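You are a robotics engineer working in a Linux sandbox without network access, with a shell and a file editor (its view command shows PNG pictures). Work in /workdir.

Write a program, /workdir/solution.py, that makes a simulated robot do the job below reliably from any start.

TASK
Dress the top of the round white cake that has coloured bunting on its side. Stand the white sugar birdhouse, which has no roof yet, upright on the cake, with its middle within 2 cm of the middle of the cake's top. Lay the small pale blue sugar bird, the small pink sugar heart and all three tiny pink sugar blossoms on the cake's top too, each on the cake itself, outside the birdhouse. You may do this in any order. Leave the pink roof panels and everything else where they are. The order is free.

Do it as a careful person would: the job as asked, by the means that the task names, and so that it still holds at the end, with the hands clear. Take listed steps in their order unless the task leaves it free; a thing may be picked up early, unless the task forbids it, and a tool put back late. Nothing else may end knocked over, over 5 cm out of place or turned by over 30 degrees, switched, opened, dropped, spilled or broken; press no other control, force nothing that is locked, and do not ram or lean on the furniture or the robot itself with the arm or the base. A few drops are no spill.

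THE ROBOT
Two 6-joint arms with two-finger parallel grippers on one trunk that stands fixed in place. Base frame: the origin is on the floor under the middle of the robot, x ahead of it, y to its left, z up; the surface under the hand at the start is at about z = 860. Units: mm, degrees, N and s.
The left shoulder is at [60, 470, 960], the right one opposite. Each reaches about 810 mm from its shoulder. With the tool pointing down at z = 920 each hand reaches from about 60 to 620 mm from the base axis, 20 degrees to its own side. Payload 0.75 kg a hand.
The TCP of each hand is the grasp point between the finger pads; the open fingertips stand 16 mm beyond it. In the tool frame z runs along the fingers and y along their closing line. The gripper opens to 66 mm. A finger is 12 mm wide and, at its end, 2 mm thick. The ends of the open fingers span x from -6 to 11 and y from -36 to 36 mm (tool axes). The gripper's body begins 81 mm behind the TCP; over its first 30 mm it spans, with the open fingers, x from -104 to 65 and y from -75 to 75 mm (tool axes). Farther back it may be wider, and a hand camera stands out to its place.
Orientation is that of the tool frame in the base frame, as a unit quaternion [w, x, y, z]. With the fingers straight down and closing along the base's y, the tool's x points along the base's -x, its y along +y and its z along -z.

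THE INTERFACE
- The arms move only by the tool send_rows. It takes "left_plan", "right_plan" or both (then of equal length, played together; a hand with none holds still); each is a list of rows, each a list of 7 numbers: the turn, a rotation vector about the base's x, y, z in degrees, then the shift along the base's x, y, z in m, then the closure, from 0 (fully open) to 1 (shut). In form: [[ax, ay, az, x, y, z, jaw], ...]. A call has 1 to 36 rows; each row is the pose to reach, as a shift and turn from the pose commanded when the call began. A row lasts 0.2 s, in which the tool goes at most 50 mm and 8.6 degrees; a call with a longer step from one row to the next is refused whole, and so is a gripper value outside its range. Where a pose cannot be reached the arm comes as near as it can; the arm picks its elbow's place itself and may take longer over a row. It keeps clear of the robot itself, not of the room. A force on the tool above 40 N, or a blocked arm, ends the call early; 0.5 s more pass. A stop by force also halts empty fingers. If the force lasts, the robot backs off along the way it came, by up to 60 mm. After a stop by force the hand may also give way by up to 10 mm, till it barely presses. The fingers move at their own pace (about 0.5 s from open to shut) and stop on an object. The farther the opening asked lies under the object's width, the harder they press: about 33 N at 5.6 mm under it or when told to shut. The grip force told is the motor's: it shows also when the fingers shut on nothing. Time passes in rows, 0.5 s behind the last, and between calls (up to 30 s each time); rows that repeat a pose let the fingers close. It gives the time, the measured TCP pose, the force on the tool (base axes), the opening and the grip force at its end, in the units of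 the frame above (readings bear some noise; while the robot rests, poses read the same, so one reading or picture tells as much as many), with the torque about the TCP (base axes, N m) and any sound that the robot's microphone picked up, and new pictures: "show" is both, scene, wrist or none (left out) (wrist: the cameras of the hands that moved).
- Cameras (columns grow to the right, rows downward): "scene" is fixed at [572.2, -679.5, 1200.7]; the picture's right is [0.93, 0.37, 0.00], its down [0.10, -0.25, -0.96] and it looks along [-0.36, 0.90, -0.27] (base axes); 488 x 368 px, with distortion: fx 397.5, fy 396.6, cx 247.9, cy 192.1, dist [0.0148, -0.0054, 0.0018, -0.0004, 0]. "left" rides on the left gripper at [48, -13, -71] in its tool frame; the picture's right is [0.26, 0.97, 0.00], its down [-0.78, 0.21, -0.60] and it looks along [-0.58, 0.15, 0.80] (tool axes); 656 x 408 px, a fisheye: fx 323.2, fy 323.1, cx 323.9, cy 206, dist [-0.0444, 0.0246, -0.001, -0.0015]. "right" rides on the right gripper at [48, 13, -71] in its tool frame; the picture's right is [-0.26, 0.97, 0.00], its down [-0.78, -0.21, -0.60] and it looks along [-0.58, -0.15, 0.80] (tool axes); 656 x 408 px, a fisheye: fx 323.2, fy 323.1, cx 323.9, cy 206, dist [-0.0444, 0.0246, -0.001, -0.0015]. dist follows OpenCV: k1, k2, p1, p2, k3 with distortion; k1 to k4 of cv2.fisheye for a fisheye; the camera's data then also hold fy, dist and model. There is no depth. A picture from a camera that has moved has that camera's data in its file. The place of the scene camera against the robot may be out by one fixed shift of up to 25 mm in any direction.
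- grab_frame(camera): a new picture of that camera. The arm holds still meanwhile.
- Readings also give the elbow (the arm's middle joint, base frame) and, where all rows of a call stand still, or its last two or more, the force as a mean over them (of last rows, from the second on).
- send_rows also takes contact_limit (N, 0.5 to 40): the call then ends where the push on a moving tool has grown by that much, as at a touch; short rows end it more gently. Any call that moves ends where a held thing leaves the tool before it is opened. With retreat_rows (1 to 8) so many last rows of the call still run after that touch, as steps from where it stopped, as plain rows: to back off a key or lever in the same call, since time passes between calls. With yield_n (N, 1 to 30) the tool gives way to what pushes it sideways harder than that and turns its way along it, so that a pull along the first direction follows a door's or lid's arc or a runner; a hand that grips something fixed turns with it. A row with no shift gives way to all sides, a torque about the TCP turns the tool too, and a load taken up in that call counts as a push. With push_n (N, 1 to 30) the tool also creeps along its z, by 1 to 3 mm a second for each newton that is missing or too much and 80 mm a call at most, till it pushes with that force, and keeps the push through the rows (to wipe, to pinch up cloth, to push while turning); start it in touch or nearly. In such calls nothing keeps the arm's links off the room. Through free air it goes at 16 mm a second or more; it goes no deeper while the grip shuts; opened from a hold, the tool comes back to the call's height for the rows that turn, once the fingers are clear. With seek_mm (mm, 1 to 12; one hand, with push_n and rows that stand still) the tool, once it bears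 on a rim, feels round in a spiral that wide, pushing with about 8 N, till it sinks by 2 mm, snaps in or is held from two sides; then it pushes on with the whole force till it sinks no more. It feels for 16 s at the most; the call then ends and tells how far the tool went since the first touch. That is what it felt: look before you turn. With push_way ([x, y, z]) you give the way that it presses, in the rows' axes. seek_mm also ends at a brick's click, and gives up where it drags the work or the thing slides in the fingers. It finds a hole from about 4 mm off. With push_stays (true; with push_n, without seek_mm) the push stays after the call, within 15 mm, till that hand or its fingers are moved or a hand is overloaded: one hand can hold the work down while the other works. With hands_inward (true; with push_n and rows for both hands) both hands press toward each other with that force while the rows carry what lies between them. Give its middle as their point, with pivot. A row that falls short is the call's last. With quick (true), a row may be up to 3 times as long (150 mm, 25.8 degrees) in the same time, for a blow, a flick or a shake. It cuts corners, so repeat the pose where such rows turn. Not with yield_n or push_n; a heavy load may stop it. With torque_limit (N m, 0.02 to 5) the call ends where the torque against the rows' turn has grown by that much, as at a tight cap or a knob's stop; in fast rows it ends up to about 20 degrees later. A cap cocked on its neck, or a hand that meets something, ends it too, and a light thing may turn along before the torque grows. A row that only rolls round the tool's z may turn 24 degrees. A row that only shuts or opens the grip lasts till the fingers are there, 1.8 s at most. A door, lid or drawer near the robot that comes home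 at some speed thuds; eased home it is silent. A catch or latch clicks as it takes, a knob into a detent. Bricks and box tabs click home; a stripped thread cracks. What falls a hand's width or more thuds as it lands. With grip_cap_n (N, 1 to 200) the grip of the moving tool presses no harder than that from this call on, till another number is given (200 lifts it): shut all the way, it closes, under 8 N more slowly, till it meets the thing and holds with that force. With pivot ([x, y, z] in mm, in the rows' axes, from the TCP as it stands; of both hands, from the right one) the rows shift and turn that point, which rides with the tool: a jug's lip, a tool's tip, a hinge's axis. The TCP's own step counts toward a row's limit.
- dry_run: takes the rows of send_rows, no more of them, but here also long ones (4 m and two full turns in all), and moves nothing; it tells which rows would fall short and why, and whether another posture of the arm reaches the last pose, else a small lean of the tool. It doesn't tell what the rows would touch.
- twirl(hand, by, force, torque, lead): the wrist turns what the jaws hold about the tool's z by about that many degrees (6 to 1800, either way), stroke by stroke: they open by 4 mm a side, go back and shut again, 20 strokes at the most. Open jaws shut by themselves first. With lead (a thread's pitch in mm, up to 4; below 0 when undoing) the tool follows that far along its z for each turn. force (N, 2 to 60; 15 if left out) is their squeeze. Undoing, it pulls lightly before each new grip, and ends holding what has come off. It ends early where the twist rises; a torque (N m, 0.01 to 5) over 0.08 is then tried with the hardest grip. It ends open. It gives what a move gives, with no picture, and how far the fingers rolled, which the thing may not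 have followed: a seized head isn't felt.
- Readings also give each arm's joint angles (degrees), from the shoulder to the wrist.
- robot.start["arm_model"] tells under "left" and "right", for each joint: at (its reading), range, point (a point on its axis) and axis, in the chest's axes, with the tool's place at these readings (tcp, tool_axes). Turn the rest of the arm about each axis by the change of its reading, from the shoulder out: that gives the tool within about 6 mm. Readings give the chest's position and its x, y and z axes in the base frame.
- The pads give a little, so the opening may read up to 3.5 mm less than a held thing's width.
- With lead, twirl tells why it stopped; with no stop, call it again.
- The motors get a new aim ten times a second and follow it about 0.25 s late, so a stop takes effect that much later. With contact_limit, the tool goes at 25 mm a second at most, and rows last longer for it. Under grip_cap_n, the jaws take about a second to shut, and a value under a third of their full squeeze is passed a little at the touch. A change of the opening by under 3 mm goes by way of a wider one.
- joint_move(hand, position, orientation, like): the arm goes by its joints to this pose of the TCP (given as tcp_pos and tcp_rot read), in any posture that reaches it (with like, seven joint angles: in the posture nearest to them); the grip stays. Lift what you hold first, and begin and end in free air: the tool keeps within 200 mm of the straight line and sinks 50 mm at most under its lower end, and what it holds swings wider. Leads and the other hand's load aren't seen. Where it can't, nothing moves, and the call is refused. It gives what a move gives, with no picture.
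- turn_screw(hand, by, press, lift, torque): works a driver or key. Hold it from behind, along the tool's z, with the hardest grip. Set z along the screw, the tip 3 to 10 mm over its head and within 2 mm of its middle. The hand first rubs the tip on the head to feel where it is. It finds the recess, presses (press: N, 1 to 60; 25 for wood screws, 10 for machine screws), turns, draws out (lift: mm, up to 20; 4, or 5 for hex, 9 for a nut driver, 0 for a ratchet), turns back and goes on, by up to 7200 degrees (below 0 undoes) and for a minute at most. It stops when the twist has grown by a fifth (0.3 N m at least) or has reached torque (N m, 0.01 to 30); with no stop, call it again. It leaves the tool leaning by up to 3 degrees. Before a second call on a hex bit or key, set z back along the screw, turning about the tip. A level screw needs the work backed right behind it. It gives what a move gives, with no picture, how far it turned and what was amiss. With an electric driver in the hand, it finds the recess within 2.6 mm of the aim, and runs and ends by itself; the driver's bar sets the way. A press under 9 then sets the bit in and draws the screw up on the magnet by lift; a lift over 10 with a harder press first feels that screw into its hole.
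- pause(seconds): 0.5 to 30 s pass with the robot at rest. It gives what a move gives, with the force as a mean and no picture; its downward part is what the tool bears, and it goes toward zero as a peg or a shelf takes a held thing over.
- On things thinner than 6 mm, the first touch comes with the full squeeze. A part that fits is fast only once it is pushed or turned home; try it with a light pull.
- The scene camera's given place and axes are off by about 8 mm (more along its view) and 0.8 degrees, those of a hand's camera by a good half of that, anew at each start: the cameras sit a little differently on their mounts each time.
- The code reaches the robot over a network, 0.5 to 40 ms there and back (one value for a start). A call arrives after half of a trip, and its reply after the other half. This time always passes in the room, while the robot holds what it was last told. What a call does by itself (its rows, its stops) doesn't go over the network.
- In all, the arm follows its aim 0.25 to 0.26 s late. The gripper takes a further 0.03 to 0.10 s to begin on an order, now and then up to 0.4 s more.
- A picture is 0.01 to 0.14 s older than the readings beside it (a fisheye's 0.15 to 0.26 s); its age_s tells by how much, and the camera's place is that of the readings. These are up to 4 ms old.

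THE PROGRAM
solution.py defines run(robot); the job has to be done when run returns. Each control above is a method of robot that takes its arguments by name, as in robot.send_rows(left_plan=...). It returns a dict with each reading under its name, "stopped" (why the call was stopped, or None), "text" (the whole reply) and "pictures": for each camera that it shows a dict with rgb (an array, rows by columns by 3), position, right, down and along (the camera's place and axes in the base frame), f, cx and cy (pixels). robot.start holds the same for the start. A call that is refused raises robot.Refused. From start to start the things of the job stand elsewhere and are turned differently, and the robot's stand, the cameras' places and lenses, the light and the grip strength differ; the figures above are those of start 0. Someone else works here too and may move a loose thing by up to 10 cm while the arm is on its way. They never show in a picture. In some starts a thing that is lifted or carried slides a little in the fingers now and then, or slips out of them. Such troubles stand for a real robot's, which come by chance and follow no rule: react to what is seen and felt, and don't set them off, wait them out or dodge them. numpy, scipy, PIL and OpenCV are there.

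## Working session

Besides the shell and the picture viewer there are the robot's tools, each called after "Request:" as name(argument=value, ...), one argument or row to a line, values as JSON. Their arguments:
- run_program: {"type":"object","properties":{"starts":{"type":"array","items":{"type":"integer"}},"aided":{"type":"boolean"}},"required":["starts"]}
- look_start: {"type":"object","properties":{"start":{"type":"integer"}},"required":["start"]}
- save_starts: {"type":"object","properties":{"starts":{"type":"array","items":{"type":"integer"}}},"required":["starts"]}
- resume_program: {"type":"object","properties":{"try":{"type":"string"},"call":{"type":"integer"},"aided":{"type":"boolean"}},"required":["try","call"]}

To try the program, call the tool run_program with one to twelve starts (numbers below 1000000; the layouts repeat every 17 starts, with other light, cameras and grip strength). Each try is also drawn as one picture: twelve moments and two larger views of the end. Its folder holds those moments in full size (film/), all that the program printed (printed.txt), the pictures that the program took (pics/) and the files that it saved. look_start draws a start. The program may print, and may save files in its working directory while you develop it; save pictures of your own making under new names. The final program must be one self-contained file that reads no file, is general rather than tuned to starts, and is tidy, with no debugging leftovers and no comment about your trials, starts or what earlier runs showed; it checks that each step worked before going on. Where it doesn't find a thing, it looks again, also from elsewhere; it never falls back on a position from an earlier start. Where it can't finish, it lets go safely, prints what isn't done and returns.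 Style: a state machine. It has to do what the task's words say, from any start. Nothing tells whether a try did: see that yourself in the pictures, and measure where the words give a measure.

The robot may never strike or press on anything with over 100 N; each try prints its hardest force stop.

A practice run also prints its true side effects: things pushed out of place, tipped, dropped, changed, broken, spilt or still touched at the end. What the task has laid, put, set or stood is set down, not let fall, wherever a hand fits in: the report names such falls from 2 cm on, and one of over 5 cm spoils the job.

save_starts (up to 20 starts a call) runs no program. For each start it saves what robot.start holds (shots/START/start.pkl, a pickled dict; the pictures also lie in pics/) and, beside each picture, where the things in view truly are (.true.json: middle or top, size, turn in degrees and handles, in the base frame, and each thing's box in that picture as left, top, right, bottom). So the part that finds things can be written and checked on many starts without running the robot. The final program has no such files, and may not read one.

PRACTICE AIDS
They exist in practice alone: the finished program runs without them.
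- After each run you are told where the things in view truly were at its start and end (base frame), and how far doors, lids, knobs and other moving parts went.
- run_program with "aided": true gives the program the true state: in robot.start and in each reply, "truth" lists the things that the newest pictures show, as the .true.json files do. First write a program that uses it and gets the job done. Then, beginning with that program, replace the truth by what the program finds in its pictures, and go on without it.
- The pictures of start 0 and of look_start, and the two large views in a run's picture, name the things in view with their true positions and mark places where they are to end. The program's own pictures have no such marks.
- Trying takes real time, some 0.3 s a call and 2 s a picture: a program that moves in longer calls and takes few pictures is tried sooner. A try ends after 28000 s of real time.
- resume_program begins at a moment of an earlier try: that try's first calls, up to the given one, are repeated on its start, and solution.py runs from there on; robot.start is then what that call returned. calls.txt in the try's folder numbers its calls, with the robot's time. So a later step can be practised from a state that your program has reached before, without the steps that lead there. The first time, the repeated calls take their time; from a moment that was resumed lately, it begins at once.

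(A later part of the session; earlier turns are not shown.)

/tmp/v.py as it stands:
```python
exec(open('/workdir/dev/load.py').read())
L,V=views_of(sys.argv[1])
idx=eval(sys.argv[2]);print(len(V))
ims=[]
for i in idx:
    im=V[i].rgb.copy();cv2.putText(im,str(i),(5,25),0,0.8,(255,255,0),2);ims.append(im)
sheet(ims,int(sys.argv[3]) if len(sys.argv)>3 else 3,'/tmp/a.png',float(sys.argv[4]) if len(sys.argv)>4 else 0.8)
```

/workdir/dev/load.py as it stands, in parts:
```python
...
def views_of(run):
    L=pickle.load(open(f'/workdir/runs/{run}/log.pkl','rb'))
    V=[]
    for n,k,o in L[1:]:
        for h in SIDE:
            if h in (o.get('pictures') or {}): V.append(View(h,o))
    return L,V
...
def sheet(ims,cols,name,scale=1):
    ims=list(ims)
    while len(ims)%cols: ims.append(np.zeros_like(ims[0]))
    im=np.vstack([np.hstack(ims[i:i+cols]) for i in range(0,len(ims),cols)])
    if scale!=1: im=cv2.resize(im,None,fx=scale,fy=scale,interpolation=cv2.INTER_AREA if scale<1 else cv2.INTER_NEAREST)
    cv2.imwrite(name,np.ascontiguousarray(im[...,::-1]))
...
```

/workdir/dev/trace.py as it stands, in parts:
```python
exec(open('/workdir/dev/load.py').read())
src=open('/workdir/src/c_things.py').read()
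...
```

Request:
run_program(
  starts=[1,3,4,7,8,9,10,11,12,13,15,16],
)

```text
start 1: the program ran to its end; ended at 405 s after 185 calls; force stops 0; side effects: none; picture: runs/009_start1/film.png
truly, at the start (base frame, mm): sugar bird middle [363.0, 326.0, 862.0], turned 58.0 degrees; display cake top top [340.0, 50.0, 960.0], turned -90.0 degrees; sugar blossom middle [235.0, -180.0, 862.0], turned 166.0 degrees; sugar blossom middle [296.0, -180.0, 862.0], turned -172.0 degrees; sugar blossom middle [409.0, 167.0, 862.0], turned 37.0 degrees; sugar heart middle [332.0, 160.0, 861.0], turned 104.0 degrees; sugar birdhouse middle [387.0, -236.0, 905.0], turned 0.0 degrees; display cake middle [340.0, 50.0, 910.0], turned -90.0 degrees; sugar roof panel middle [642.0, -103.0, 877.0], turned -84.0 degrees
truly, at the end (base frame, mm): sugar bird middle [296.0, 69.0, 962.0], turned -59.0 degrees; display cake top top [340.0, 50.0, 960.0], turned -90.0 degrees; sugar blossom middle [356.0, 1.0, 962.0], turned 167.0 degrees; sugar blossom middle [299.0, 20.0, 962.0], turned -61.0 degrees; sugar blossom middle [314.0, 2.0, 962.0], turned 13.0 degrees; sugar heart middle [393.0, 33.0, 961.0], turned 116.0 degrees; sugar birdhouse middle [343.0, 50.0, 1005.0], turned 62.0 degrees
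truly, parts that move: plunger button slides from 0 (shut) to 5 (open) mm: -0 at the start, -0 to -0 on the way, -0 at the end; turntable plate turns from 0 (shut) to 360 (open) degrees: -0 at the start, -0 to -0 on the way, -0 at the end
The cake is dressed.

start 3: the program ran to its end; ended at 487 s after 226 calls; force stops 0; side effects: none; picture: runs/009_start3/film.png
truly, at the start (base frame, mm): sugar bird middle [465.0, 319.0, 862.0], turned 65.0 degrees; display cake top top [340.0, 50.0, 960.0], turned -90.0 degrees; sugar blossom middle [386.0, -229.0, 862.0], turned 106.0 degrees; sugar blossom middle [462.0, -161.0, 862.0], turned -64.0 degrees; sugar blossom middle [457.0, 284.0, 862.0], turned 14.0 degrees; sugar heart middle [346.0, 281.0, 861.0], turned -48.0 degrees; sugar birdhouse middle [374.0, -83.0, 905.0], turned 0.0 degrees; display cake middle [340.0, 50.0, 910.0], turned -90.0 degrees; drying pad middle [635.0, 245.0, 869.0], turned -94.0 degrees; sugar roof panel middle [642.0, -103.0, 877.0], turned -84.0 degrees
truly, at the end (base frame, mm): sugar bird middle [299.0, 75.0, 962.0], turned -39.0 degrees; display cake top top [341.0, 50.0, 960.0], turned -90.0 degrees; sugar blossom middle [346.0, 2.0, 962.0], turned 136.0 degrees; sugar blossom middle [316.0, 6.0, 962.0], turned -65.0 degrees; sugar blossom middle [290.0, 39.0, 962.0], turned -66.0 degrees; sugar heart middle [364.0, 92.0, 961.0], turned -66.0 degrees; sugar birdhouse middle [344.0, 54.0, 1005.0], turned 61.0 degrees
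truly, parts that move: plunger button slides from 0 (shut) to 5 (open) mm: -0 at the start, -0 to -0 on the way, -0 at the end; turntable plate turns from 0 (shut) to 360 (open) degrees: -0 at the start, -0 to -0 on the way, -0 at the end
The cake is dressed.

start 4: the program ran to its end; ended at 493 s after 229 calls; force stops 0; side effects: none; picture: runs/009_start4/film.png
truly, at the start (base frame, mm): sugar bird middle [422.0, 124.0, 862.0], turned 33.0 degrees; display cake top top [340.0, 0.0, 960.0], turned -90.0 degrees; sugar blossom middle [301.0, -209.0, 862.0], turned 55.0 degrees; sugar blossom middle [512.0, 257.0, 862.0], turned -107.0 degrees; sugar heart middle [263.0, 134.0, 861.0], turned -84.0 degrees; sugar birdhouse middle [441.0, -316.0, 905.0], turned 0.0 degrees; display cake middle [340.0, 0.0, 910.0], turned -90.0 degrees; sugar perch middle [602.0, 245.0, 880.0], turned -90.0 degrees
truly, at the end (base frame, mm): sugar bird middle [286.0, 14.0, 962.0], turned 123.0 degrees; display cake top top [340.0, 0.0, 960.0], turned -90.0 degrees; sugar blossom middle [366.0, -43.0, 962.0], turned 63.0 degrees; sugar blossom middle [389.0, -21.0, 962.0], turned -168.0 degrees; sugar blossom middle [365.0, 44.0, 962.0], turned -87.0 degrees; sugar heart middle [307.0, 38.0, 961.0], turned -63.0 degrees; sugar birdhouse middle [340.0, 1.0, 1005.0], turned 56.0 degrees
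truly, parts that move: plunger button slides from 0 (shut) to 5 (open) mm: -0 at the start, -0 to -0 on the way, -0 at the end; turntable plate turns from 0 (shut) to 360 (open) degrees: -0 at the start, -0 to -0 on the way, -0 at the end
The cake is dressed.

start 7: the program ran to its end; ended at 517 s after 247 calls; force stops 0; side effects: none; picture: runs/009_start7/film.png
truly, at the start (base frame, mm): sugar bird middle [423.0, 130.0, 862.0], turned -25.0 degrees; display cake top top [340.0, 0.0, 960.0], turned -90.0 degrees; sugar blossom middle [243.0, -71.0, 862.0], turned -93.0 degrees; sugar blossom middle [480.0, 241.0, 862.0], turned -19.0 degrees; sugar heart middle [259.0, 153.0, 861.0], turned -173.0 degrees; sugar birdhouse middle [459.0, -151.0, 905.0], turned 0.0 degrees; display cake middle [340.0, 0.0, 910.0], turned -90.0 degrees; sugar perch middle [602.0, 245.0, 880.0], turned -90.0 degrees; drying pad middle [635.0, 195.0, 869.0], turned -94.0 degrees; sugar disc middle [660.0, 197.0, 876.0], turned -90.0 degrees
truly, at the end (base frame, mm): sugar bird middle [300.0, 23.0, 962.0], turned -63.0 degrees; display cake top top [340.0, 0.0, 960.0], turned -90.0 degrees; sugar blossom middle [327.0, 51.0, 962.0], turned -139.0 degrees; sugar heart middle [365.0, 46.0, 961.0], turned 146.0 degrees; sugar birdhouse middle [335.0, -4.0, 1005.0], turned 55.0 degrees
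truly, parts that move: plunger button slides from 0 (shut) to 5 (open) mm: -0 at the start, -0 to -0 on the way, -0 at the end; turntable plate turns from 0 (shut) to 360 (open) degrees: -0 at the start, -0 to -0 on the way, -0 at the end
The cake is dressed.

start 8: the program ran to its end; ended at 415 s after 201 calls; force stops 0; side effects: none; picture: runs/009_start8/film.png
truly, at the start (base frame, mm): sugar bird middle [468.0, 149.0, 862.0], turned 22.0 degrees; display cake top top [340.0, 0.0, 960.0], turned -90.0 degrees; sugar blossom middle [412.0, -149.0, 862.0], turned 87.0 degrees; sugar blossom middle [329.0, 150.0, 862.0], turned 31.0 degrees; sugar heart middle [299.0, 281.0, 861.0], turned -85.0 degrees; sugar birdhouse middle [441.0, -259.0, 905.0], turned 0.0 degrees; display cake middle [340.0, 0.0, 910.0], turned -90.0 degrees
truly, at the end (base frame, mm): sugar bird middle [304.0, 31.0, 962.0], turned -56.0 degrees; display cake top top [340.0, 0.0, 960.0], turned -90.0 degrees; sugar blossom middle [366.0, -45.0, 962.0], turned 158.0 degrees; sugar blossom middle [315.0, -44.0, 962.0], turned 170.0 degrees; sugar blossom middle [289.0, -1.0, 962.0], turned -33.0 degrees; sugar heart middle [365.0, 42.0, 961.0], turned -73.0 degrees; sugar birdhouse middle [339.0, 1.0, 1005.0], turned 56.0 degrees
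truly, parts that move: plunger button slides from 0 (shut) to 5 (open) mm: -0 at the start, -0 to -0 on the way, -0 at the end; turntable plate turns from 0 (shut) to 360 (open) degrees: -0 at the start, -0 to -0 on the way, -0 at the end
The cake is dressed.

start 9: the program ran to its end; ended at 405 s after 197 calls; force stops 0; side effects: none; picture: runs/009_start9/film.png
truly, at the start (base frame, mm): sugar bird middle [438.0, 194.0, 862.0], turned 88.0 degrees; display cake top top [390.0, 0.0, 960.0], turned -90.0 degrees; sugar blossom middle [402.0, -278.0, 862.0], turned -72.0 degrees; sugar blossom middle [505.0, 139.0, 862.0], turned -20.0 degrees; sugar heart middle [376.0, 179.0, 861.0], turned -33.0 degrees; sugar birdhouse middle [547.0, -99.0, 905.0], turned 0.0 degrees; display cake middle [390.0, 0.0, 910.0], turned -90.0 degrees
truly, at the end (base frame, mm): sugar bird middle [360.0, 41.0, 962.0], turned 84.0 degrees; display cake top top [389.0, 0.0, 960.0], turned -90.0 degrees; sugar blossom middle [364.0, -44.0, 962.0], turned -63.0 degrees; sugar blossom middle [346.0, -4.0, 962.0], turned -51.0 degrees; sugar heart middle [391.0, 50.0, 961.0], turned 7.0 degrees; sugar birdhouse middle [389.0, 1.0, 1005.0], turned 70.0 degrees
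truly, parts that move: turntable plate turns from 0 (shut) to 360 (open) degrees: -0 at the start, -0 to -0 on the way, -0 at the end; plunger button slides from 0 (shut) to 5 (open) mm: -0 at the start, -0 to -0 on the way, -0 at the end
The cake is dressed.

start 10: the program ran to its end; ended at 736 s after 287 calls; force stops 0; side effects: sugar bird was dropped, not set down; sugar bird was let fall 11 cm into its place; picture: runs/009_start10/film.png
truly, at the start (base frame, mm): sugar bird middle [455.0, 281.0, 862.0], turned -100.0 degrees; display cake top top [340.0, 0.0, 960.0], turned -90.0 degrees; sugar blossom middle [281.0, -134.0, 862.0], turned -126.0 degrees; sugar blossom middle [413.0, -279.0, 862.0], turned -19.0 degrees; sugar blossom middle [401.0, 311.0, 862.0], turned -22.0 degrees; sugar heart middle [456.0, 87.0, 861.0], turned -51.0 degrees; sugar birdhouse middle [355.0, -233.0, 905.0], turned 0.0 degrees; display cake middle [340.0, 0.0, 910.0], turned -90.0 degrees; drying pad middle [635.0, 195.0, 869.0], turned -94.0 degrees; sugar disc middle [660.0, 197.0, 876.0], turned -90.0 degrees
truly, at the end (base frame, mm): sugar bird middle [313.0, 85.0, 862.0], turned -81.0 degrees; display cake top top [340.0, 0.0, 960.0], turned -90.0 degrees; sugar blossom middle [366.0, -44.0, 962.0], turned -155.0 degrees; sugar blossom middle [396.0, 7.0, 962.0], turned -158.0 degrees; sugar heart middle [309.0, 36.0, 961.0], turned -62.0 degrees; sugar birdhouse middle [340.0, 4.0, 1005.0], turned 55.0 degrees; display cake middle [340.0, 0.0, 910.0], turned -90.0 degrees; sugar perch middle [602.0, 245.0, 880.0], turned -90.0 degrees; drying pad middle [635.0, 195.0, 869.0], turned -94.0 degrees; sugar disc middle [660.0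, 197.0, 876.0], turned -90.0 degrees; gum paste sheet middle [590.0, 410.0, 872.0]; sugar roof panel middle [642.0, -153.0, 877.0], turned -84.0 degrees; cutting mat middle [767.0, 0.0, 861.0], turned -90.0 degrees; rolling board middle [595.0, 465.0, 865.0], turned -89.0 degrees
truly, parts that move: plunger button slides from 0 (shut) to 5 (open) mm: -0 at the start, -0 to -0 on the way, -0 at the end; turntable plate turns from 0 (shut) to 360 (open) degrees: -0 at the start, -0 to -0 on the way, -0 at the end; kitchen scale tare button slides from 0 (shut) to 2 (open) mm: -0 at the start, -0 to -0 on the way, -0 at the end
Not done: bird

start 11: the program ran to its end; ended at 383 s after 180 calls; force stops 0; side effects: none; picture: runs/009_start11/film.png
truly, at the start (base frame, mm): sugar bird middle [361.0, 203.0, 862.0], turned 71.0 degrees; display cake top top [340.0, 0.0, 960.0], turned -90.0 degrees; sugar blossom middle [441.0, -133.0, 862.0], turned 41.0 degrees; sugar blossom middle [509.0, 223.0, 862.0], turned -70.0 degrees; sugar heart middle [312.0, 205.0, 861.0], turned -156.0 degrees; sugar birdhouse middle [437.0, -265.0, 905.0], turned 0.0 degrees; display cake middle [340.0, 0.0, 910.0], turned -90.0 degrees; sugar perch middle [602.0, 245.0, 880.0], turned -90.0 degrees
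truly, at the end (base frame, mm): sugar bird middle [302.0, 30.0, 962.0], turned -56.0 degrees; display cake top top [340.0, 0.0, 960.0], turned -90.0 degrees; sugar blossom middle [315.0, -45.0, 962.0], turned 20.0 degrees; sugar blossom middle [289.0, -2.0, 962.0], turned -140.0 degrees; sugar heart middle [365.0, 45.0, 961.0], turned 156.0 degrees; sugar birdhouse middle [336.0, 0.0, 1005.0], turned 55.0 degrees
truly, parts that move: plunger button slides from 0 (shut) to 5 (open) mm: -0 at the start, -0 to -0 on the way, -0 at the end; turntable plate turns from 0 (shut) to 360 (open) degrees: -0 at the start, -0 to -0 on the way, -0 at the end
The cake is dressed.

start 12: the program ran to its end; ended at 438 s after 208 calls; force stops 0; side effects: none; picture: runs/009_start12/film.png
truly, at the start (base frame, mm): sugar bird middle [509.0, 169.0, 862.0], turned -61.0 degrees; display cake top top [340.0, 0.0, 960.0], turned -90.0 degrees; sugar blossom middle [341.0, -126.0, 862.0], turned 95.0 degrees; sugar blossom middle [322.0, -290.0, 862.0], turned 120.0 degrees; sugar heart middle [477.0, 234.0, 861.0], turned 116.0 degrees; sugar birdhouse middle [433.0, -136.0, 905.0], turned 0.0 degrees; display cake middle [340.0, 0.0, 910.0], turned -90.0 degrees
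truly, at the end (base frame, mm): sugar bird middle [292.0, 9.0, 962.0], turned -78.0 degrees; display cake top top [340.0, 0.0, 960.0], turned -90.0 degrees; sugar blossom middle [312.0, -43.0, 962.0], turned 170.0 degrees; sugar blossom middle [365.0, 46.0, 962.0], turned 136.0 degrees; sugar heart middle [316.0, 44.0, 961.0], turned 105.0 degrees; sugar birdhouse middle [339.0, -1.0, 1005.0], turned 55.0 degrees
truly, parts that move: plunger button slides from 0 (shut) to 5 (open) mm: -0 at the start, -0 to -0 on the way, -0 at the end; turntable plate turns from 0 (shut) to 360 (open) degrees: -0 at the start, -0 to -0 on the way, -0 at the end
The cake is dressed.

start 13: the program ran to its end; ended at 432 s after 202 calls; force stops 0; side effects: none; picture: runs/009_start13/film.png
truly, at the start (base frame, mm): sugar bird middle [510.0, 203.0, 862.0], turned 162.0 degrees; display cake top top [340.0, 0.0, 960.0], turned -90.0 degrees; sugar blossom middle [471.0, -271.0, 862.0], turned -32.0 degrees; sugar blossom middle [428.0, 307.0, 862.0], turned -81.0 degrees; sugar heart middle [434.0, 107.0, 861.0], turned -122.0 degrees; sugar birdhouse middle [481.0, -163.0, 905.0], turned 0.0 degrees; display cake middle [340.0, 0.0, 910.0], turned -90.0 degrees; sugar roof panel middle [642.0, -153.0, 877.0], turned -84.0 degrees
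truly, at the end (base frame, mm): sugar bird middle [299.0, 28.0, 962.0], turned 125.0 degrees; display cake top top [341.0, 1.0, 960.0], turned -89.0 degrees; sugar blossom middle [373.0, -36.0, 962.0], turned -6.0 degrees; sugar blossom middle [315.0, -44.0, 962.0], turned -62.0 degrees; sugar blossom middle [323.0, 49.0, 962.0], turned -21.0 degrees; sugar heart middle [367.0, 46.0, 961.0], turned -81.0 degrees; sugar birdhouse middle [339.0, 1.0, 1005.0], turned 54.0 degrees
truly, parts that move: plunger button slides from 0 (shut) to 5 (open) mm: -0 at the start, -0 to -0 on the way, -0 at the end; turntable plate turns from 0 (shut) to 360 (open) degrees: -0 at the start, -0 to -0 on the way, -0 at the end
The cake is dressed.

start 15: the program ran to its end; ended at 504 s after 221 calls; force stops 0; side effects: none; picture: runs/009_start15/film.png
truly, at the start (base frame, mm): sugar bird middle [371.0, 112.0, 862.0], turned 34.0 degrees; display cake top top [340.0, 0.0, 960.0], turned -90.0 degrees; sugar blossom middle [339.0, -292.0, 862.0], turned -123.0 degrees; sugar blossom middle [400.0, -252.0, 862.0], turned -149.0 degrees; sugar blossom middle [477.0, 128.0, 862.0], turned -152.0 degrees; sugar heart middle [403.0, 150.0, 861.0], turned 62.0 degrees; sugar birdhouse middle [451.0, -305.0, 905.0], turned 0.0 degrees; display cake middle [340.0, 0.0, 910.0], turned -90.0 degrees
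truly, at the end (base frame, mm): sugar bird middle [387.0, 13.0, 962.0], turned 126.0 degrees; display cake top top [340.0, 0.0, 960.0], turned -90.0 degrees; sugar blossom middle [312.0, -43.0, 962.0], turned -124.0 degrees; sugar blossom middle [382.0, -28.0, 962.0], turned -68.0 degrees; sugar blossom middle [313.0, 44.0, 962.0], turned -138.0 degrees; sugar heart middle [292.0, 8.0, 961.0], turned 55.0 degrees; sugar birdhouse middle [338.0, 2.0, 1005.0], turned 60.0 degrees
truly, parts that move: plunger button slides from 0 (shut) to 5 (open) mm: -0 at the start, -0 to -0 on the way, -0 at the end; turntable plate turns from 0 (shut) to 360 (open) degrees: -0 at the start, -0 to -0 on the way, -0 at the end
The cake is dressed.

start 16: the program ran to its end; ended at 397 s after 180 calls; force stops 0; side effects: none; picture: runs/009_start16/film.png
truly, at the start (base frame, mm): sugar bird middle [482.0, 270.0, 862.0], turned -18.0 degrees; display cake top top [340.0, 0.0, 960.0], turned -90.0 degrees; sugar blossom middle [368.0, -287.0, 862.0], turned -130.0 degrees; sugar blossom middle [331.0, -202.0, 862.0], turned 30.0 degrees; sugar blossom middle [405.0, 233.0, 862.0], turned -115.0 degrees; sugar heart middle [371.0, 257.0, 861.0], turned 145.0 degrees; sugar birdhouse middle [422.0, -307.0, 905.0], turned 0.0 degrees; display cake middle [340.0, 0.0, 910.0], turned -90.0 degrees
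truly, at the end (base frame, mm): sugar bird middle [307.0, 30.0, 962.0], turned -57.0 degrees; display cake top top [341.0, 0.0, 960.0], turned -91.0 degrees; sugar blossom middle [388.0, -18.0, 962.0], turned -67.0 degrees; sugar blossom middle [313.0, -44.0, 962.0], turned 39.0 degrees; sugar blossom middle [288.0, -8.0, 962.0], turned 156.0 degrees; sugar heart middle [369.0, 44.0, 961.0], turned 156.0 degrees; sugar birdhouse middle [340.0, -1.0, 1005.0], turned 55.0 degrees
truly, parts that move: plunger button slides from 0 (shut) to 5 (open) mm: -0 at the start, -0 to -0 on the way, -0 at the end; turntable plate turns from 0 (shut) to 360 (open) degrees: -0 at the start, -0 to -0 on the way, -0 at the end
The cake is dressed.
```

```bash
cd /workdir && for s in 1 3 4 7 8 9 10 11 12 13 15 16; do echo "== $s"; grep -n -E '^[a-z_]+: |isn.t|width' runs/009_start$s/log.txt | cut -c1-150; done
```

```text
== 1
28:   width 17.2 19.58698141368344 7.0 [ 0.3  -0.37  1.9 ]
58:   width 12.7 12.73974485347559 6.8 [0.29 0.78 0.67]
79:align: the blossom isn't under the hand
96:   width 9.3 10.120652783236181 12.2 [1.49 1.94 1.68]
126:   width 9.7 10.330820193981204 8.4 [-1.18  1.16  0.27]
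153:   width 9.5 10.583587795497522 13.4 [-0.24  1.32  0.37]
176:   width 45.7 45.0 10.4 [-0.21  0.71 -1.01]
== 3
28:   width 16.9 20.293263687978794 9.1 [0.57 1.47 1.36]
48:align: the heart isn't under the hand
67:   width 13.4 13.105700070993048 8.5 [1.25 1.81 1.12]
96:   width 9.8 10.406075391627525 10.2 [0.83 0.11 1.29]
125:   width 9.5 10.583587795497522 9.0 [ 1.86 -0.94  1.11]
154:   width 8.7 10.570623645455768 17.8 [-0.22 -0.72  0.29]
177:   width 45.4 45.0 9.8 [-0.13  0.39 -0.61]
211:   width 9.5 9.670717252533404 9.9 [ 0.47 -0.55 -0.41]
== 4
29:   width 16.9 20.300003051757812 8.4 [-0.67 -0.83  0.57]
60:   width 13.1 12.918709826939043 5.8 [1.18 0.15 0.69]
88:   width 9.7 9.812604169617567 7.8 [0.3  0.88 0.97]
117:   width 8.6 10.330820193981204 13.0 [-0.   -1.67  0.46]
147:   width 23.3 10.484332549292494 5.2 [-0.43 -0.05  0.37]
148:take: the fingers missed the blossom
167:   width 10.0 10.570600267634628 6.4 [ 0.36 -1.57  0.47]
190:   width 45.2 45.0 12.1 [-0.32 -0.09 -0.71]
226:   width 9.4 9.887038004018605 15.5 [1.38 1.46 0.59]
== 7
30:   width 16.6 18.536474534864233 6.5 [0.09 0.07 0.16]
31:take: stopped in row 5 (left hand): the held thing left the tool; the commanded pose is now the measured one
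48:   width 16.5 19.343871050322736 6.4 [-1.07  0.07  0.41]
75:   width 13.2 13.51603459091475 6.8 [-0.09 -0.04  1.11]
101:   width 9.2 10.23705159998729 12.0 [ 1.86 -0.07  2.05]
130:   width 9.8 10.398058986495077 9.6 [ 1.35 -1.99  0.06]
155:   width 45.4 45.0 11.3 [ 1.2  -0.51 -0.92]
187:   width 9.3 10.5 13.3 [-0.69 -0.65  1.71]
189:carry: stopped in row 17 (right hand): the held thing left the tool; the commanded pose is now the measured one
208:   width 9.6 11.069803222897107 6.2 [1.59 0.22 1.01]
239:   width 15.0 15.111926136422964 6.6 [ 0.03 -0.07  0.1 ]
== 8
28:   width 17.1 18.71543038856943 7.0 [-0.66 -1.1   0.15]
59:   width 13.5 12.918709826939043 6.7 [-1.75 -0.71  0.38]
77:align: the blossom isn't under the hand
96:   width 9.5 10.484322741131948 7.3 [ 0.23 -0.44  0.01]
127:   width 9.6 10.034383184144026 7.8 [ 1.96 -1.46 -0.72]
160:   width 9.5 10.57061383729522 12.9 [ 0.13  0.74 -0.45]
186:   width 45.3 45.0 10.5 [-0.03 -0.16 -0.96]
== 9
30:   width 17.5 19.945387945515506 6.3 [-0.83  0.05 -0.22]
62:   width 13.3 12.734091063945407 7.1 [ 1.21 -1.15  0.02]
75:The heart isn't seen where it was set down.
93:   width 9.2 9.948113585051871 14.2 [ 0.23 -0.8  -0.47]
123:   width 9.0 9.987692142785523 16.6 [ 0.36 -0.74 -0.25]
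154:   width 9.3 10.168406180739346 11.2 [ 0.34 -1.52 -0.5 ]
177:   width 45.4 45.0 10.0 [-0.89  0.21 -2.38]
== 10
28:   width 16.8 18.86085090525017 7.8 [0.57 0.15 1.61]
30:carry: stopped in row 36 (left hand): the held thing left the tool; the commanded pose is now the measured one
51:   width 27.6 29.18676062318106 6.6 [ 2.14 -0.57  0.01]
52:take: stopped in row 4 (left hand): the held thing left the tool; the commanded pose is now the measured one
71:   width 13.0 12.600006103515627 6.4 [ 1.54 -0.58  0.7 ]
74:carry: stopped in row 21 (left hand): the held thing left the tool; the commanded pose is now the measured one
81:approach: the heart can't be taken where it was
98:   width 12.8 12.687064623751386 7.7 [ 0.18 -0.21  0.16]
131:   width 9.4 10.330848667269226 15.2 [0.36 0.19 1.22]
159:   width 9.6 10.227115636977292 8.7 [ 1.66 -0.47  0.41]
162:carry: stopped in row 13 (right hand): the held thing left the tool; the commanded pose is now the measured one
182:   width 9.0 10.58359309481935 18.5 [ 1.06 -0.16  0.48]
214:   width 9.5 10.462037250723768 8.2 [1.76 0.34 0.26]
334:   width 45.2 45.0 11.9 [ 0.06 -0.35 -1.86]
== 11
29:   width 17.3 19.337057703502914 8.1 [-0.41 -0.09  1.21]
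56:   width 13.3 13.137893137699397 6.2 [-0.5  -1.44  1.46]
83:   width 10.0 10.330848667269224 5.6 [-0.71  0.4   0.46]
111:   width 9.9 10.398053142039792 8.6 [-0.72 -0.73  0.54]
142:   width 9.5 10.034394873054596 7.4 [-1.5   0.46  0.6 ]
169:   width 45.4 45.0 10.8 [ 0.92 -0.75 -1.9 ]
== 12
30:   width 22.4 18.979240196135805 5.1 [-0.2   0.39 -0.13]
33:carry: the bird has left the fingers
52:   width 13.5 13.19949509398488 6.7 [-0.94  0.59  0.07]
82:   width 16.8 18.204876494769774 7.7 [-1.12 -1.11  0.03]
100:approach: the blossom can't be taken where it was
118:   width 9.5 10.398053142039792 6.5 [0.52 1.36 0.46]
145:   width 9.5 10.2069604723903 10.1 [-0.86  0.88  0.18]
172:   width 9.7 10.237038385488333 8.1 [-1.1   0.63  0.1 ]
195:   width 45.6 45.0 10.3 [-0.65 -0.36 -0.81]
== 13
28:   width 16.8 18.543263687978794 8.8 [0.98 2.13 1.55]
59:   width 14.1 13.46259200161781 5.6 [ 1.2  -0.17  1.02]
86:   width 11.8 10.585016906761231 4.6 [1.23 1.53 1.36]
117:   width 21.1 10.23706481448625 5.4 [-0.76  0.38  0.12]
118:take: the fingers missed the blossom
137:   width 9.4 9.980842563753601 16.0 [-0.57  0.71  0.07]
160:   width 45.0 45.0 9.4 [-0.15 -0.45 -1.58]
192:   width 9.4 10.258872579774877 9.3 [-1.12 -0.92  0.39]
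== 15
28:   width 20.3 26.990587157091596 5.7 [-0.53 -1.14  0.8 ]
31:carry: the bird has left the fingers
49:   width 12.8 13.462590676787357 5.9 [1.09 0.65 0.83]
79:   width 9.7 10.484322741131946 12.9 [1.09 0.86 1.02]
108:   width 18.0 23.324352601224334 6.4 [-0.09  0.76  0.31]
111:carry: the bird has left the fingers
130:   width 9.4 10.680839511995789 10.0 [-0.38  0.84  0.03]
159:   width 9.5 10.645464989863102 8.8 [-0.96  1.12  0.4 ]
201:   width 16.7 18.89326597679716 7.3 [ 0.   -0.43  0.63]
224:   width 45.1 45.0 10.0 [-0.98 -1.9  -2.62]
== 16
28:   width 17.4 18.89326979149442 6.1 [1.74 0.86 0.88]
58:   width 13.1 12.661925373483509 7.3 [0.32 1.62 0.76]
87:   width 9.9 10.680811038707766 8.7 [0.79 1.47 0.9 ]
117:   width 9.3 10.12066447214675 13.5 [-0.76 -0.04  0.52]
145:   width 9.2 10.501978968644217 12.0 [ 0.92  1.45 -0.01]
170:   width 45.6 45.0 12.4 [ 0.4  -0.39 -2.1 ]
```

```bash
cd /workdir && head -75 runs/009_start10/log.txt | cut -c1-230
```

```text
survey None None
   [pic 0 call 3 t 6.2]
   [pic 1 call 4 t 11.2]
   [pic 2 call 5 t 14.8]
   [pic 3 call 7 t 24.1]
   [pic 4 call 8 t 28.4]
   [pic 5 call 10 t 35.1]
   [pic 6 call 11 t 40.1]
   [pic 7 call 12 t 43.7]
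   [pic 8 call 14 t 52.8]
   [pic 9 call 15 t 57.2]
agreement [np.int64(487), np.int64(355)] {'left': array([ 0.38, -0.48,  0.27, -2.55, -2.29,  2.28]), 'right': array([ 0.46, -0.24,  0.31, -2.61, -0.45,  0.56])}
choose None None
   pieces [('blossom', [405.0, 307.0, 860.0]), ('bird', [457.0, 279.0, 860.0]), ('heart', [461.0, 83.0, 860.0]), ('blossom', [414.0, -285.0, 860.0]), ('blossom', [283.0, -139.0, 860.0])] house [ 356.98 -237.7   860.  ] cake [343.2
approach bird None
   [pic 10 call 19 t 90.7]
align bird [457. 280. 977.  30.   0.]
   [pic 11 call 22 t 98.5]
   moved [0.47 0.56 0.  ] [457.6  278.27 860.    40.     0.  ] 0.3
take bird [458. 278. 882.  40.   0.]
   lower 14 [-0.1  -1.66 -0.12] 6.1
   lower 9 [0.25 0.4  0.61] 5.9
   lower 6 [0.18 0.62 0.42] 6.4
   lower 3.5 [ 0.72  0.46 -0.38] 5.8
   touch 862.0 [ 0.24  0.67 -0.39] 7.7
   touch 860.5 [0.34 0.67 1.11] 9.5
   touch 859.0 [0.47 0.65 2.54] 15.6
   width 16.8 18.86085090525017 7.8 [0.57 0.15 1.61]
carry bird [458. 279. 882.  40.   0.]
carry: stopped in row 36 (left hand): the held thing left the tool; the commanded pose is now the measured one
recover bird [326.  57. 972. -81.   0.]
   [pic 12 call 37 t 123.1]
choose bird [ 326.   57. 1037.  -81.    0.]
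   pieces [('blossom', [414.0, -285.0, 860.0]), ('blossom', [283.0, -139.0, 860.0]), ('blossom', [406.0, 306.0, 860.0]), ('bird', [313.0, 92.0, 860.0]), ('heart', [461.0, 84.0, 860.0])] house [ 356.59 -235.53  860.  ] cake [343.98
approach bird [ 326.   57. 1037.  -81.    0.]
   [pic 13 call 38 t 127.0]
align bird [314. 149. 977. -90.  26.]
   [pic 14 call 41 t 137.6]
   moved [-0.63  0.03  0.  ] [312.4   92.63 860.   -70.    21.  ] 9.3
take bird [312.  93. 882. -70.  21.]
   lower 14 [-2.13  0.03 -0.77] 5.7
   lower 9 [-0.94 -0.41 -0.26] 5.3
   lower 6 [-0.99  0.75 -1.68] 3.5
   lower 3.5 [ 0.07 -0.7   0.38] 6.2
   touch 862.0 [ 0.02 -0.8   1.38] 6.5
   touch 860.5 [ 0.29 -0.89  1.49] 6.6
   touch 859.0 [ 0.33 -0.67  1.79] 6.3
   touch 857.5 [ 0.45 -0.76  2.49] 9.7
   touch 856.0 [ 0.67 -0.78  3.9 ] 11.9
   touch 854.5 [ 0.88 -0.87  5.4 ] 16.7
   width 27.6 29.18676062318106 6.6 [ 2.14 -0.57  0.01]
take: stopped in row 4 (left hand): the held thing left the tool; the commanded pose is now the measured one
recover bird [315.  92. 868. -70.  21.]
   [pic 15 call 58 t 160.2]
choose bird [ 308.  110. 1027.  -70.   21.]
   pieces [('blossom', [414.0, -285.0, 860.0]), ('blossom', [283.0, -139.0, 860.0]), ('blossom', [406.0, 306.0, 860.0]), ('heart', [461.0, 84.0, 860.0])] house [ 355.05 -230.82  860.  ] cake [343.35  -3.27 860.  ]
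approach heart [ 308.  110. 1027.  -70.   21.]
   [pic 16 call 59 t 164.5]
align heart [461. 129. 977. -90.  21.]
   [pic 17 call 62 t 174.2]
   moved [-0.2  -0.19  0.  ] [462.4   83.59 860.   -90.    21.  ] 1.3
take heart [462.  84. 882. -90.  21.]
   lower 14 [-1.78 -0.35 -1.85] 5.4
   lower 9 [-1.31 -0.58 -2.38] 3.5
   lower 6 [-0.6  -0.46 -0.56] 4.9
   lower 3.5 [-0.02 -0.78  1.86] 5.7
   touch 862.0 [ 0.05 -0.02  0.14] 6.0
   touch 860.5 [ 0.12 -0.1   0.43] 7.0
   touch 859.0 [ 0.41 -0.21  1.93] 8.5
   touch 857.5 [ 0.45 -0.23  3.35] 10.7
   width 13.0 12.600006103515627 6.4 [ 1.54 -0.58  0.7 ]
carry heart [462.  83. 880. -90.  21.]
   [pic 18 call 74 t 191.2]
carry: stopped in row 21 (left hand): the held thing left the tool; the commanded pose is now the measured one
recover heart [331.  24. 975. -81.  21.]
```

```bash
cd /workdir && python - <<'E'
import pickle,numpy as np
for s in (7,10):
    L=pickle.load(open(f'runs/009_start{s}/log.pkl','rb'))
    last=None
    for i,(n,k,o) in enumerate(L):
        if k.get('grip_cap_n'): last=o['clock']
        if o.get('stopped'):
            h='left' if 'left_plan' in k else 'right'
            print(s,i,'after grip',round(o['clock']-last,1),o['stopped'][:30],o[h+'_tcp_pos'],o[h+'_width'],o[h+'_grasp_force'],[ (kk,v) for kk,v in o.items() if 'sound' in kk])
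    print(L[35][2]['text'][:600] if s==10 else '')
E
sed -n 75,110p runs/009_start10/log.txt | grep -v 'lower\|touch' | cut -c1-230; sed -n 160,185p runs/009_start10/log.txt | grep -v 'lower\|touch' | cut -c1-230; python /tmp/v.py 009_start10 "[12,13,14,15,18,19]" 3 0.8
```

```text
7 34 after grip 1.5 stopped in row 5 (left hand):  [420.4, 128.9, 889.1] 0.0 0.1 []
7 181 after grip 6.2 stopped in row 17 (right hand) [432.1, -95.0, 1083.0] 0.0 15.2 []

10 33 after grip 9.6 stopped in row 36 (left hand): [328.0, 61.1, 986.0] 0.0 0.0 []
10 54 after grip 1.3 stopped in row 4 (left hand):  [312.6, 97.1, 881.0] 16.8 0.0 []
10 74 after grip 6.4 stopped in row 21 (left hand): [331.4, 29.2, 987.6] 0.0 0.1 []
10 153 after grip 4.8 stopped in row 13 (right hand) [409.0, -251.4, 998.9] 0.0 1.4 []
clock: 120.4
left_tcp_pos: [327.6, 61.8, 999.6]
left_tcp_rot: [-0.018, 0.631, 0.775, 0.032]
left_wrist_force: [-5.7, 6.8, -7.9]
left_torque: [-0.29, -0.15, -0.02]
left_width: 33.0
left_grasp_force: 0.2
left_joint angles: [57.9, 29.4, 0.0, 59.3, -2.8, 94.5, -20.6]
left_elbow: [168.4, 301.5, 1192.3]
right_tcp_pos: [200.0, -423.9, 1120.4]
right_tcp_rot: [0.003, -0.006, 1.0, 0.024]
right_wrist_force: [0.0, 2.0, 0.7]
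right_torque: [-0.08, -0.07, -0.07]
right_width: 65.9
right_grasp_force: 0.0
right_joint angles: [14.7, -39.0, 0.0, 111.7, 2.7, 106.4, 14.8]
right_elbow: [-76.1, -507.2, 1232.2]
left j
recover heart [331.  24. 975. -81.  21.]
   [pic 19 call 78 t 197.8]
choose heart [ 329.   43. 1040.  -81.   21.]
   pieces [('blossom', [414.0, -285.0, 860.0]), ('blossom', [283.0, -139.0, 860.0]), ('blossom', [406.0, 306.0, 860.0]), ('heart', [343.0, 28.0, 960.0])] house [ 356.84 -235.66  860.  ] cake [343.29  -2.76 860.  ]
approach heart [ 329.   43. 1040.  -81.   21.]
   [pic 20 call 79 t 201.6]
approach: the heart can't be taken where it was
recover heart [ 337.   37. 1035.  -60.    8.]
   [pic 21 call 82 t 206.0]
choose heart [ 324.   58. 1100.  -60.    8.]
   pieces [('blossom', [414.0, -285.0, 860.0]), ('blossom', [406.0, 306.0, 860.0]), ('heart', [342.0, 28.0, 960.0])] house [ 356.84 -235.66  860.  ] cake [342.62  -2.81 860.  ]
approach heart [ 324.   58. 1100.  -60.    8.]
   [pic 22 call 83 t 209.3]
align heart [ 336.   37. 1035.  -60.    8.]
   [pic 23 call 85 t 215.8]
   moved [ 0.05 -0.27  0.  ] [341.66  27.67 960.   -60.     8.  ] 0.2
take heart [342.  28. 982. -60.   8.]
   width 12.8 12.687064623751386 7.7 [ 0.18 -0.21  0.16]
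carry heart [342.  27. 983. -60.   8.]
   [pic 24 call 95 t 228.1]
lay heart [309.  35. 977. -60.   8.]
   lay [309.02  34.64 960.   -60.     8.  ] 12.8
carry blossom [ 414. -286.  879.  110.   15.]
   [pic 32 call 153 t 328.7]
carry: stopped in row 13 (right hand): the held thing left the tool; the commanded pose is now the measured one
recover blossom [ 411. -260.  978.  104.   15.]
   [pic 33 call 157 t 333.6]
choose blossom [ 415. -273. 1043.  104.   15.]
   pieces [('blossom', [293.0, 9.0, 960.0]), ('heart', [312.0, 33.0, 960.0]), ('blossom', [412.0, -261.0, 860.0])] house [ 358.   -237.77  860.  ] cake [344.36  -4.22 860.  ]
approach blossom [ 415. -273. 1043.  104.   15.]
   [pic 34 call 158 t 339.2]
align blossom [ 456. -269.  977.  170.   21.]
   [pic 35 call 161 t 350.1]
   moved [-0.7  -0.48  0.  ] [ 413.03 -260.03  860.    170.     21.  ] 2.4
take blossom [ 413. -260.  882.  170.   21.]
   width 9.0 10.58359309481935 18.5 [ 1.06 -0.16  0.48]
carry blossom [ 412. -261.  879.  170.   21.]
   [pic 36 call 174 t 371.8]
lay blossom [395.  -4. 977.  60.  21.]
80
```

View /tmp/a.png

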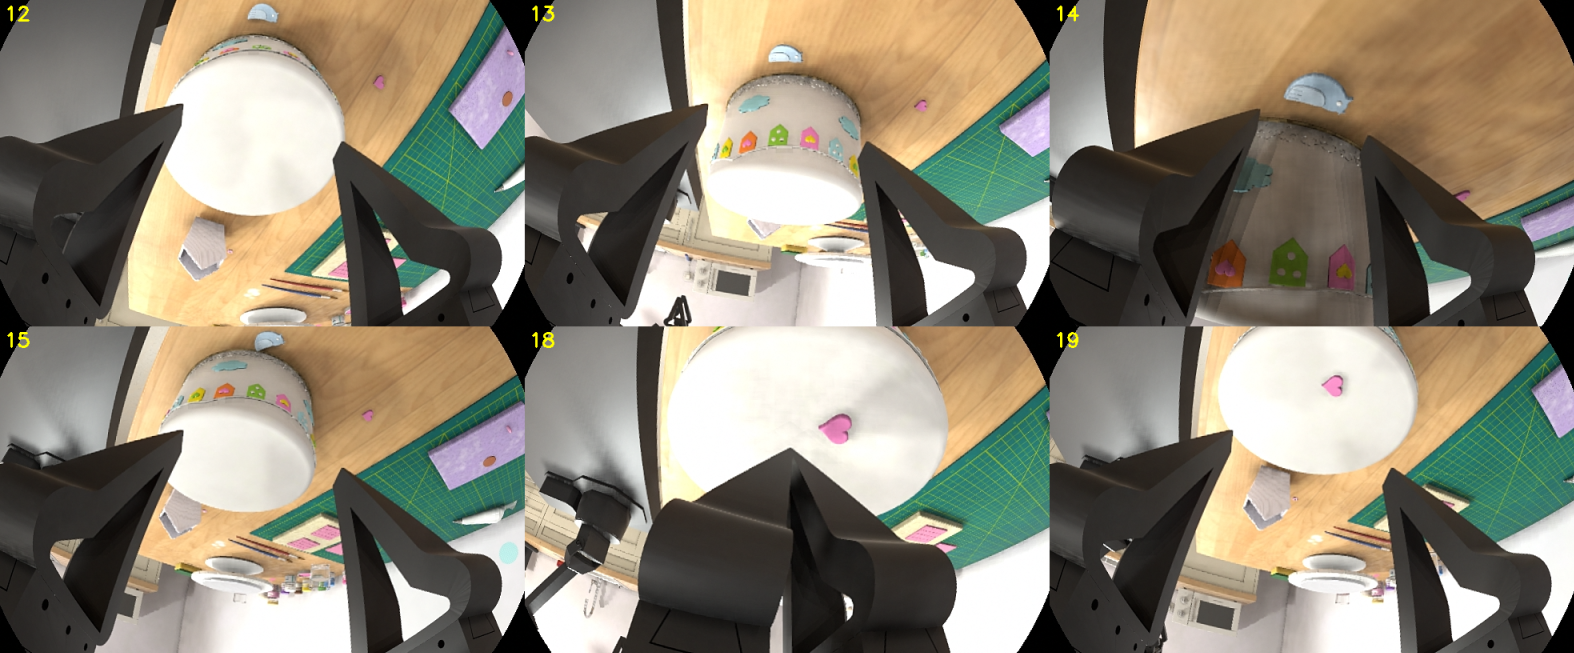

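```bash
cd /workdir && sed -n '160,400p' runs/009_start7/log.txt | grep -v 'lower\|touch' | cut -c1-290; python - <<'E'
exec(open('/workdir/dev/load.py').read())
L,V=views_of('009_start7');print(len(V))
ims=[]
for i in range(len(V)-12,len(V)):
    im=V[i].rgb.copy();cv2.putText(im,str(i),(5,25),0,0.8,(255,255,0),2);ims.append(im)
sheet(ims,4,'/tmp/a.png',0.72)
E
```

```text
verify birdhouse [ 335.   -9. 1073.   55.   15.]
   [pic 32 call 167 t 337.7]
choose birdhouse [ 319.  -35. 1113.   55.   15.]
   pieces [('heart', [368.0, 44.0, 960.0]), ('blossom', [326.0, 47.0, 960.0]), ('blossom', [435.0, -108.0, 860.0]), ('bird', [297.0, 21.0, 960.0]), ('blossom', [365.0, -47.0, 960.0])] house [335.53  -3.87 960.  ] cake [339.77  -2.26 860.  ]
approach blossom [ 319.  -35. 1113.   55.   15.]
   [pic 33 call 168 t 343.0]
align blossom [ 435. -140. 1068.   90.   15.]
   [pic 34 call 171 t 353.7]
   moved [-1.19 -0.76  0.  ] [ 436.85 -109.64  860.     90.     15.  ] 0.8
take blossom [ 437. -110.  882.   90.   15.]
   width 9.3 10.5 13.3 [-0.69 -0.65  1.71]
carry blossom [ 436. -110.  883.   90.   15.]
carry: stopped in row 17 (right hand): the held thing left the tool; the commanded pose is now the measured one
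recover blossom [ 430. -109. 1067.   92.   15.]
   [pic 35 call 185 t 374.3]
choose blossom [ 404. -147. 1132.   92.   15.]
   pieces [('heart', [368.0, 44.0, 960.0]), ('blossom', [326.0, 47.0, 960.0]), ('bird', [297.0, 21.0, 960.0]), ('blossom', [439.0, -104.0, 860.0]), ('blossom', [366.0, -48.0, 960.0])] house [335.53  -3.87 960.  ] cake [340.57  -2.6  860.  ]
approach blossom [ 404. -147. 1132.   92.   15.]
   [pic 36 call 186 t 378.7]
align blossom [ 445. -134. 1068.  100.   15.]
   [pic 37 call 189 t 390.9]
   moved [-1.57 -0.28  0.  ] [ 439.86 -103.17  860.    100.     15.  ] 0.8
take blossom [ 440. -103.  882.  100.   15.]
   width 9.6 11.069803222897107 6.2 [1.59 0.22 1.01]
carry blossom [ 438. -103.  880.  100.   15.]
   [pic 38 call 202 t 412.5]
lay blossom [346. -53. 977. 120.  15.]
   lay [345.32 -53.8  960.   120.    15.  ] 9.7
verify blossom [345. -54. 986. 120.  15.]
   [pic 39 call 212 t 427.4]
choose blossom [ 351.  -63. 1068.  120.   15.]
   pieces [('heart', [368.0, 44.0, 960.0]), ('blossom', [326.0, 47.0, 960.0]), ('bird', [297.0, 21.0, 960.0]), ('blossom', [347.0, -54.0, 960.0]), ('blossom', [367.0, -47.0, 960.0])] house [335.53  -3.87 960.  ] cake [341.4   -3.25 860.  ]
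inspect blossom [ 351.  -63. 1068.  120.   15.]
   [pic 40 call 213 t 432.4]
choose blossom [ 316.  -46. 1075.   59.   15.]
   pieces [('heart', [368.0, 44.0, 960.0]), ('blossom', [326.0, 47.0, 960.0]), ('bird', [297.0, 21.0, 960.0]), ('blossom', [345.0, -56.0, 960.0]), ('blossom', [364.0, -48.0, 960.0])] house [335.53  -3.87 960.  ] cake [338.53  -4.23 860.  ]
approach heart [ 316.  -46. 1075.   59.   15.]
   [pic 41 call 215 t 446.2]
align heart [ 383.   69. 1068. -120.   21.]
   [pic 42 call 217 t 453.0]
   moved [-1.13 -0.8   0.  ] [ 368.5    46.11  960.   -120.     21.  ] 2.8
take heart [ 368.   46.  982. -120.   21.]
   width 15.0 15.111926136422964 6.6 [ 0.03 -0.07  0.1 ]
carry heart [ 367.   45.  980. -120.   21.]
   [pic 43 call 229 t 466.7]
lay heart [ 364.   43.  977. -120.   21.]
   lay [ 363.95   42.59  960.   -120.     21.  ] 15.1
verify heart [ 364.   43.  981. -120.   21.]
   [pic 44 call 241 t 480.4]
choose heart [ 372.   56. 1068. -120.   21.]
   pieces [('blossom', [345.0, -56.0, 960.0]), ('blossom', [364.0, -48.0, 960.0]), ('bird', [299.0, 24.0, 960.0]), ('blossom', [328.0, 50.0, 960.0]), ('heart', [364.0, 43.0, 960.0])] house [335.53  -3.87 960.  ] cake [339.8   -0.87 860.  ]
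inspect heart [ 372.   56. 1068. -120.   21.]
   [pic 45 call 242 t 486.2]
choose heart [ 314.   42. 1075.  -59.   15.]
   pieces [('blossom', [345.0, -56.0, 960.0]), ('blossom', [364.0, -48.0, 960.0]), ('bird', [297.0, 23.0, 960.0]), ('blossom', [326.0, 49.0, 960.0]), ('heart', [363.0, 42.0, 960.0])] house [335.53  -3.87 960.  ] cake [338.3   -0.83 860.  ]
inspect heart [ 314.   42. 1075.  -59.   15.]
   [pic 46 call 244 t 497.6]
choose heart [ 313.  -44. 1075.   59.   15.]
   pieces [('blossom', [326.0, 49.0, 960.0]), ('heart', [363.0, 42.0, 960.0]), ('bird', [297.0, 21.0, 960.0]), ('blossom', [346.0, -55.0, 960.0]), ('blossom', [365.0, -47.0, 960.0])] house [335.53  -3.87 960.  ] cake [338.73  -3.61 860.  ]
inspect heart [ 313.  -44. 1075.   59.   15.]
   [pic 47 call 246 t 509.8]
choose heart [ 352.   48. 1075. -110.   15.]
   pieces [('blossom', [346.0, -55.0, 960.0]), ('blossom', [365.0, -47.0, 960.0]), ('bird', [298.0, 23.0, 960.0]), ('blossom', [327.0, 49.0, 960.0]), ('heart', [363.0, 42.0, 960.0])] house [335.53  -3.87 960.  ] cake [339.58  -0.72 860.  ]
inspect heart [ 352.   48. 1075. -110.   15.]
finish heart [ 352.   48. 1075. -110.   15.]
The cake is dressed.
48
```

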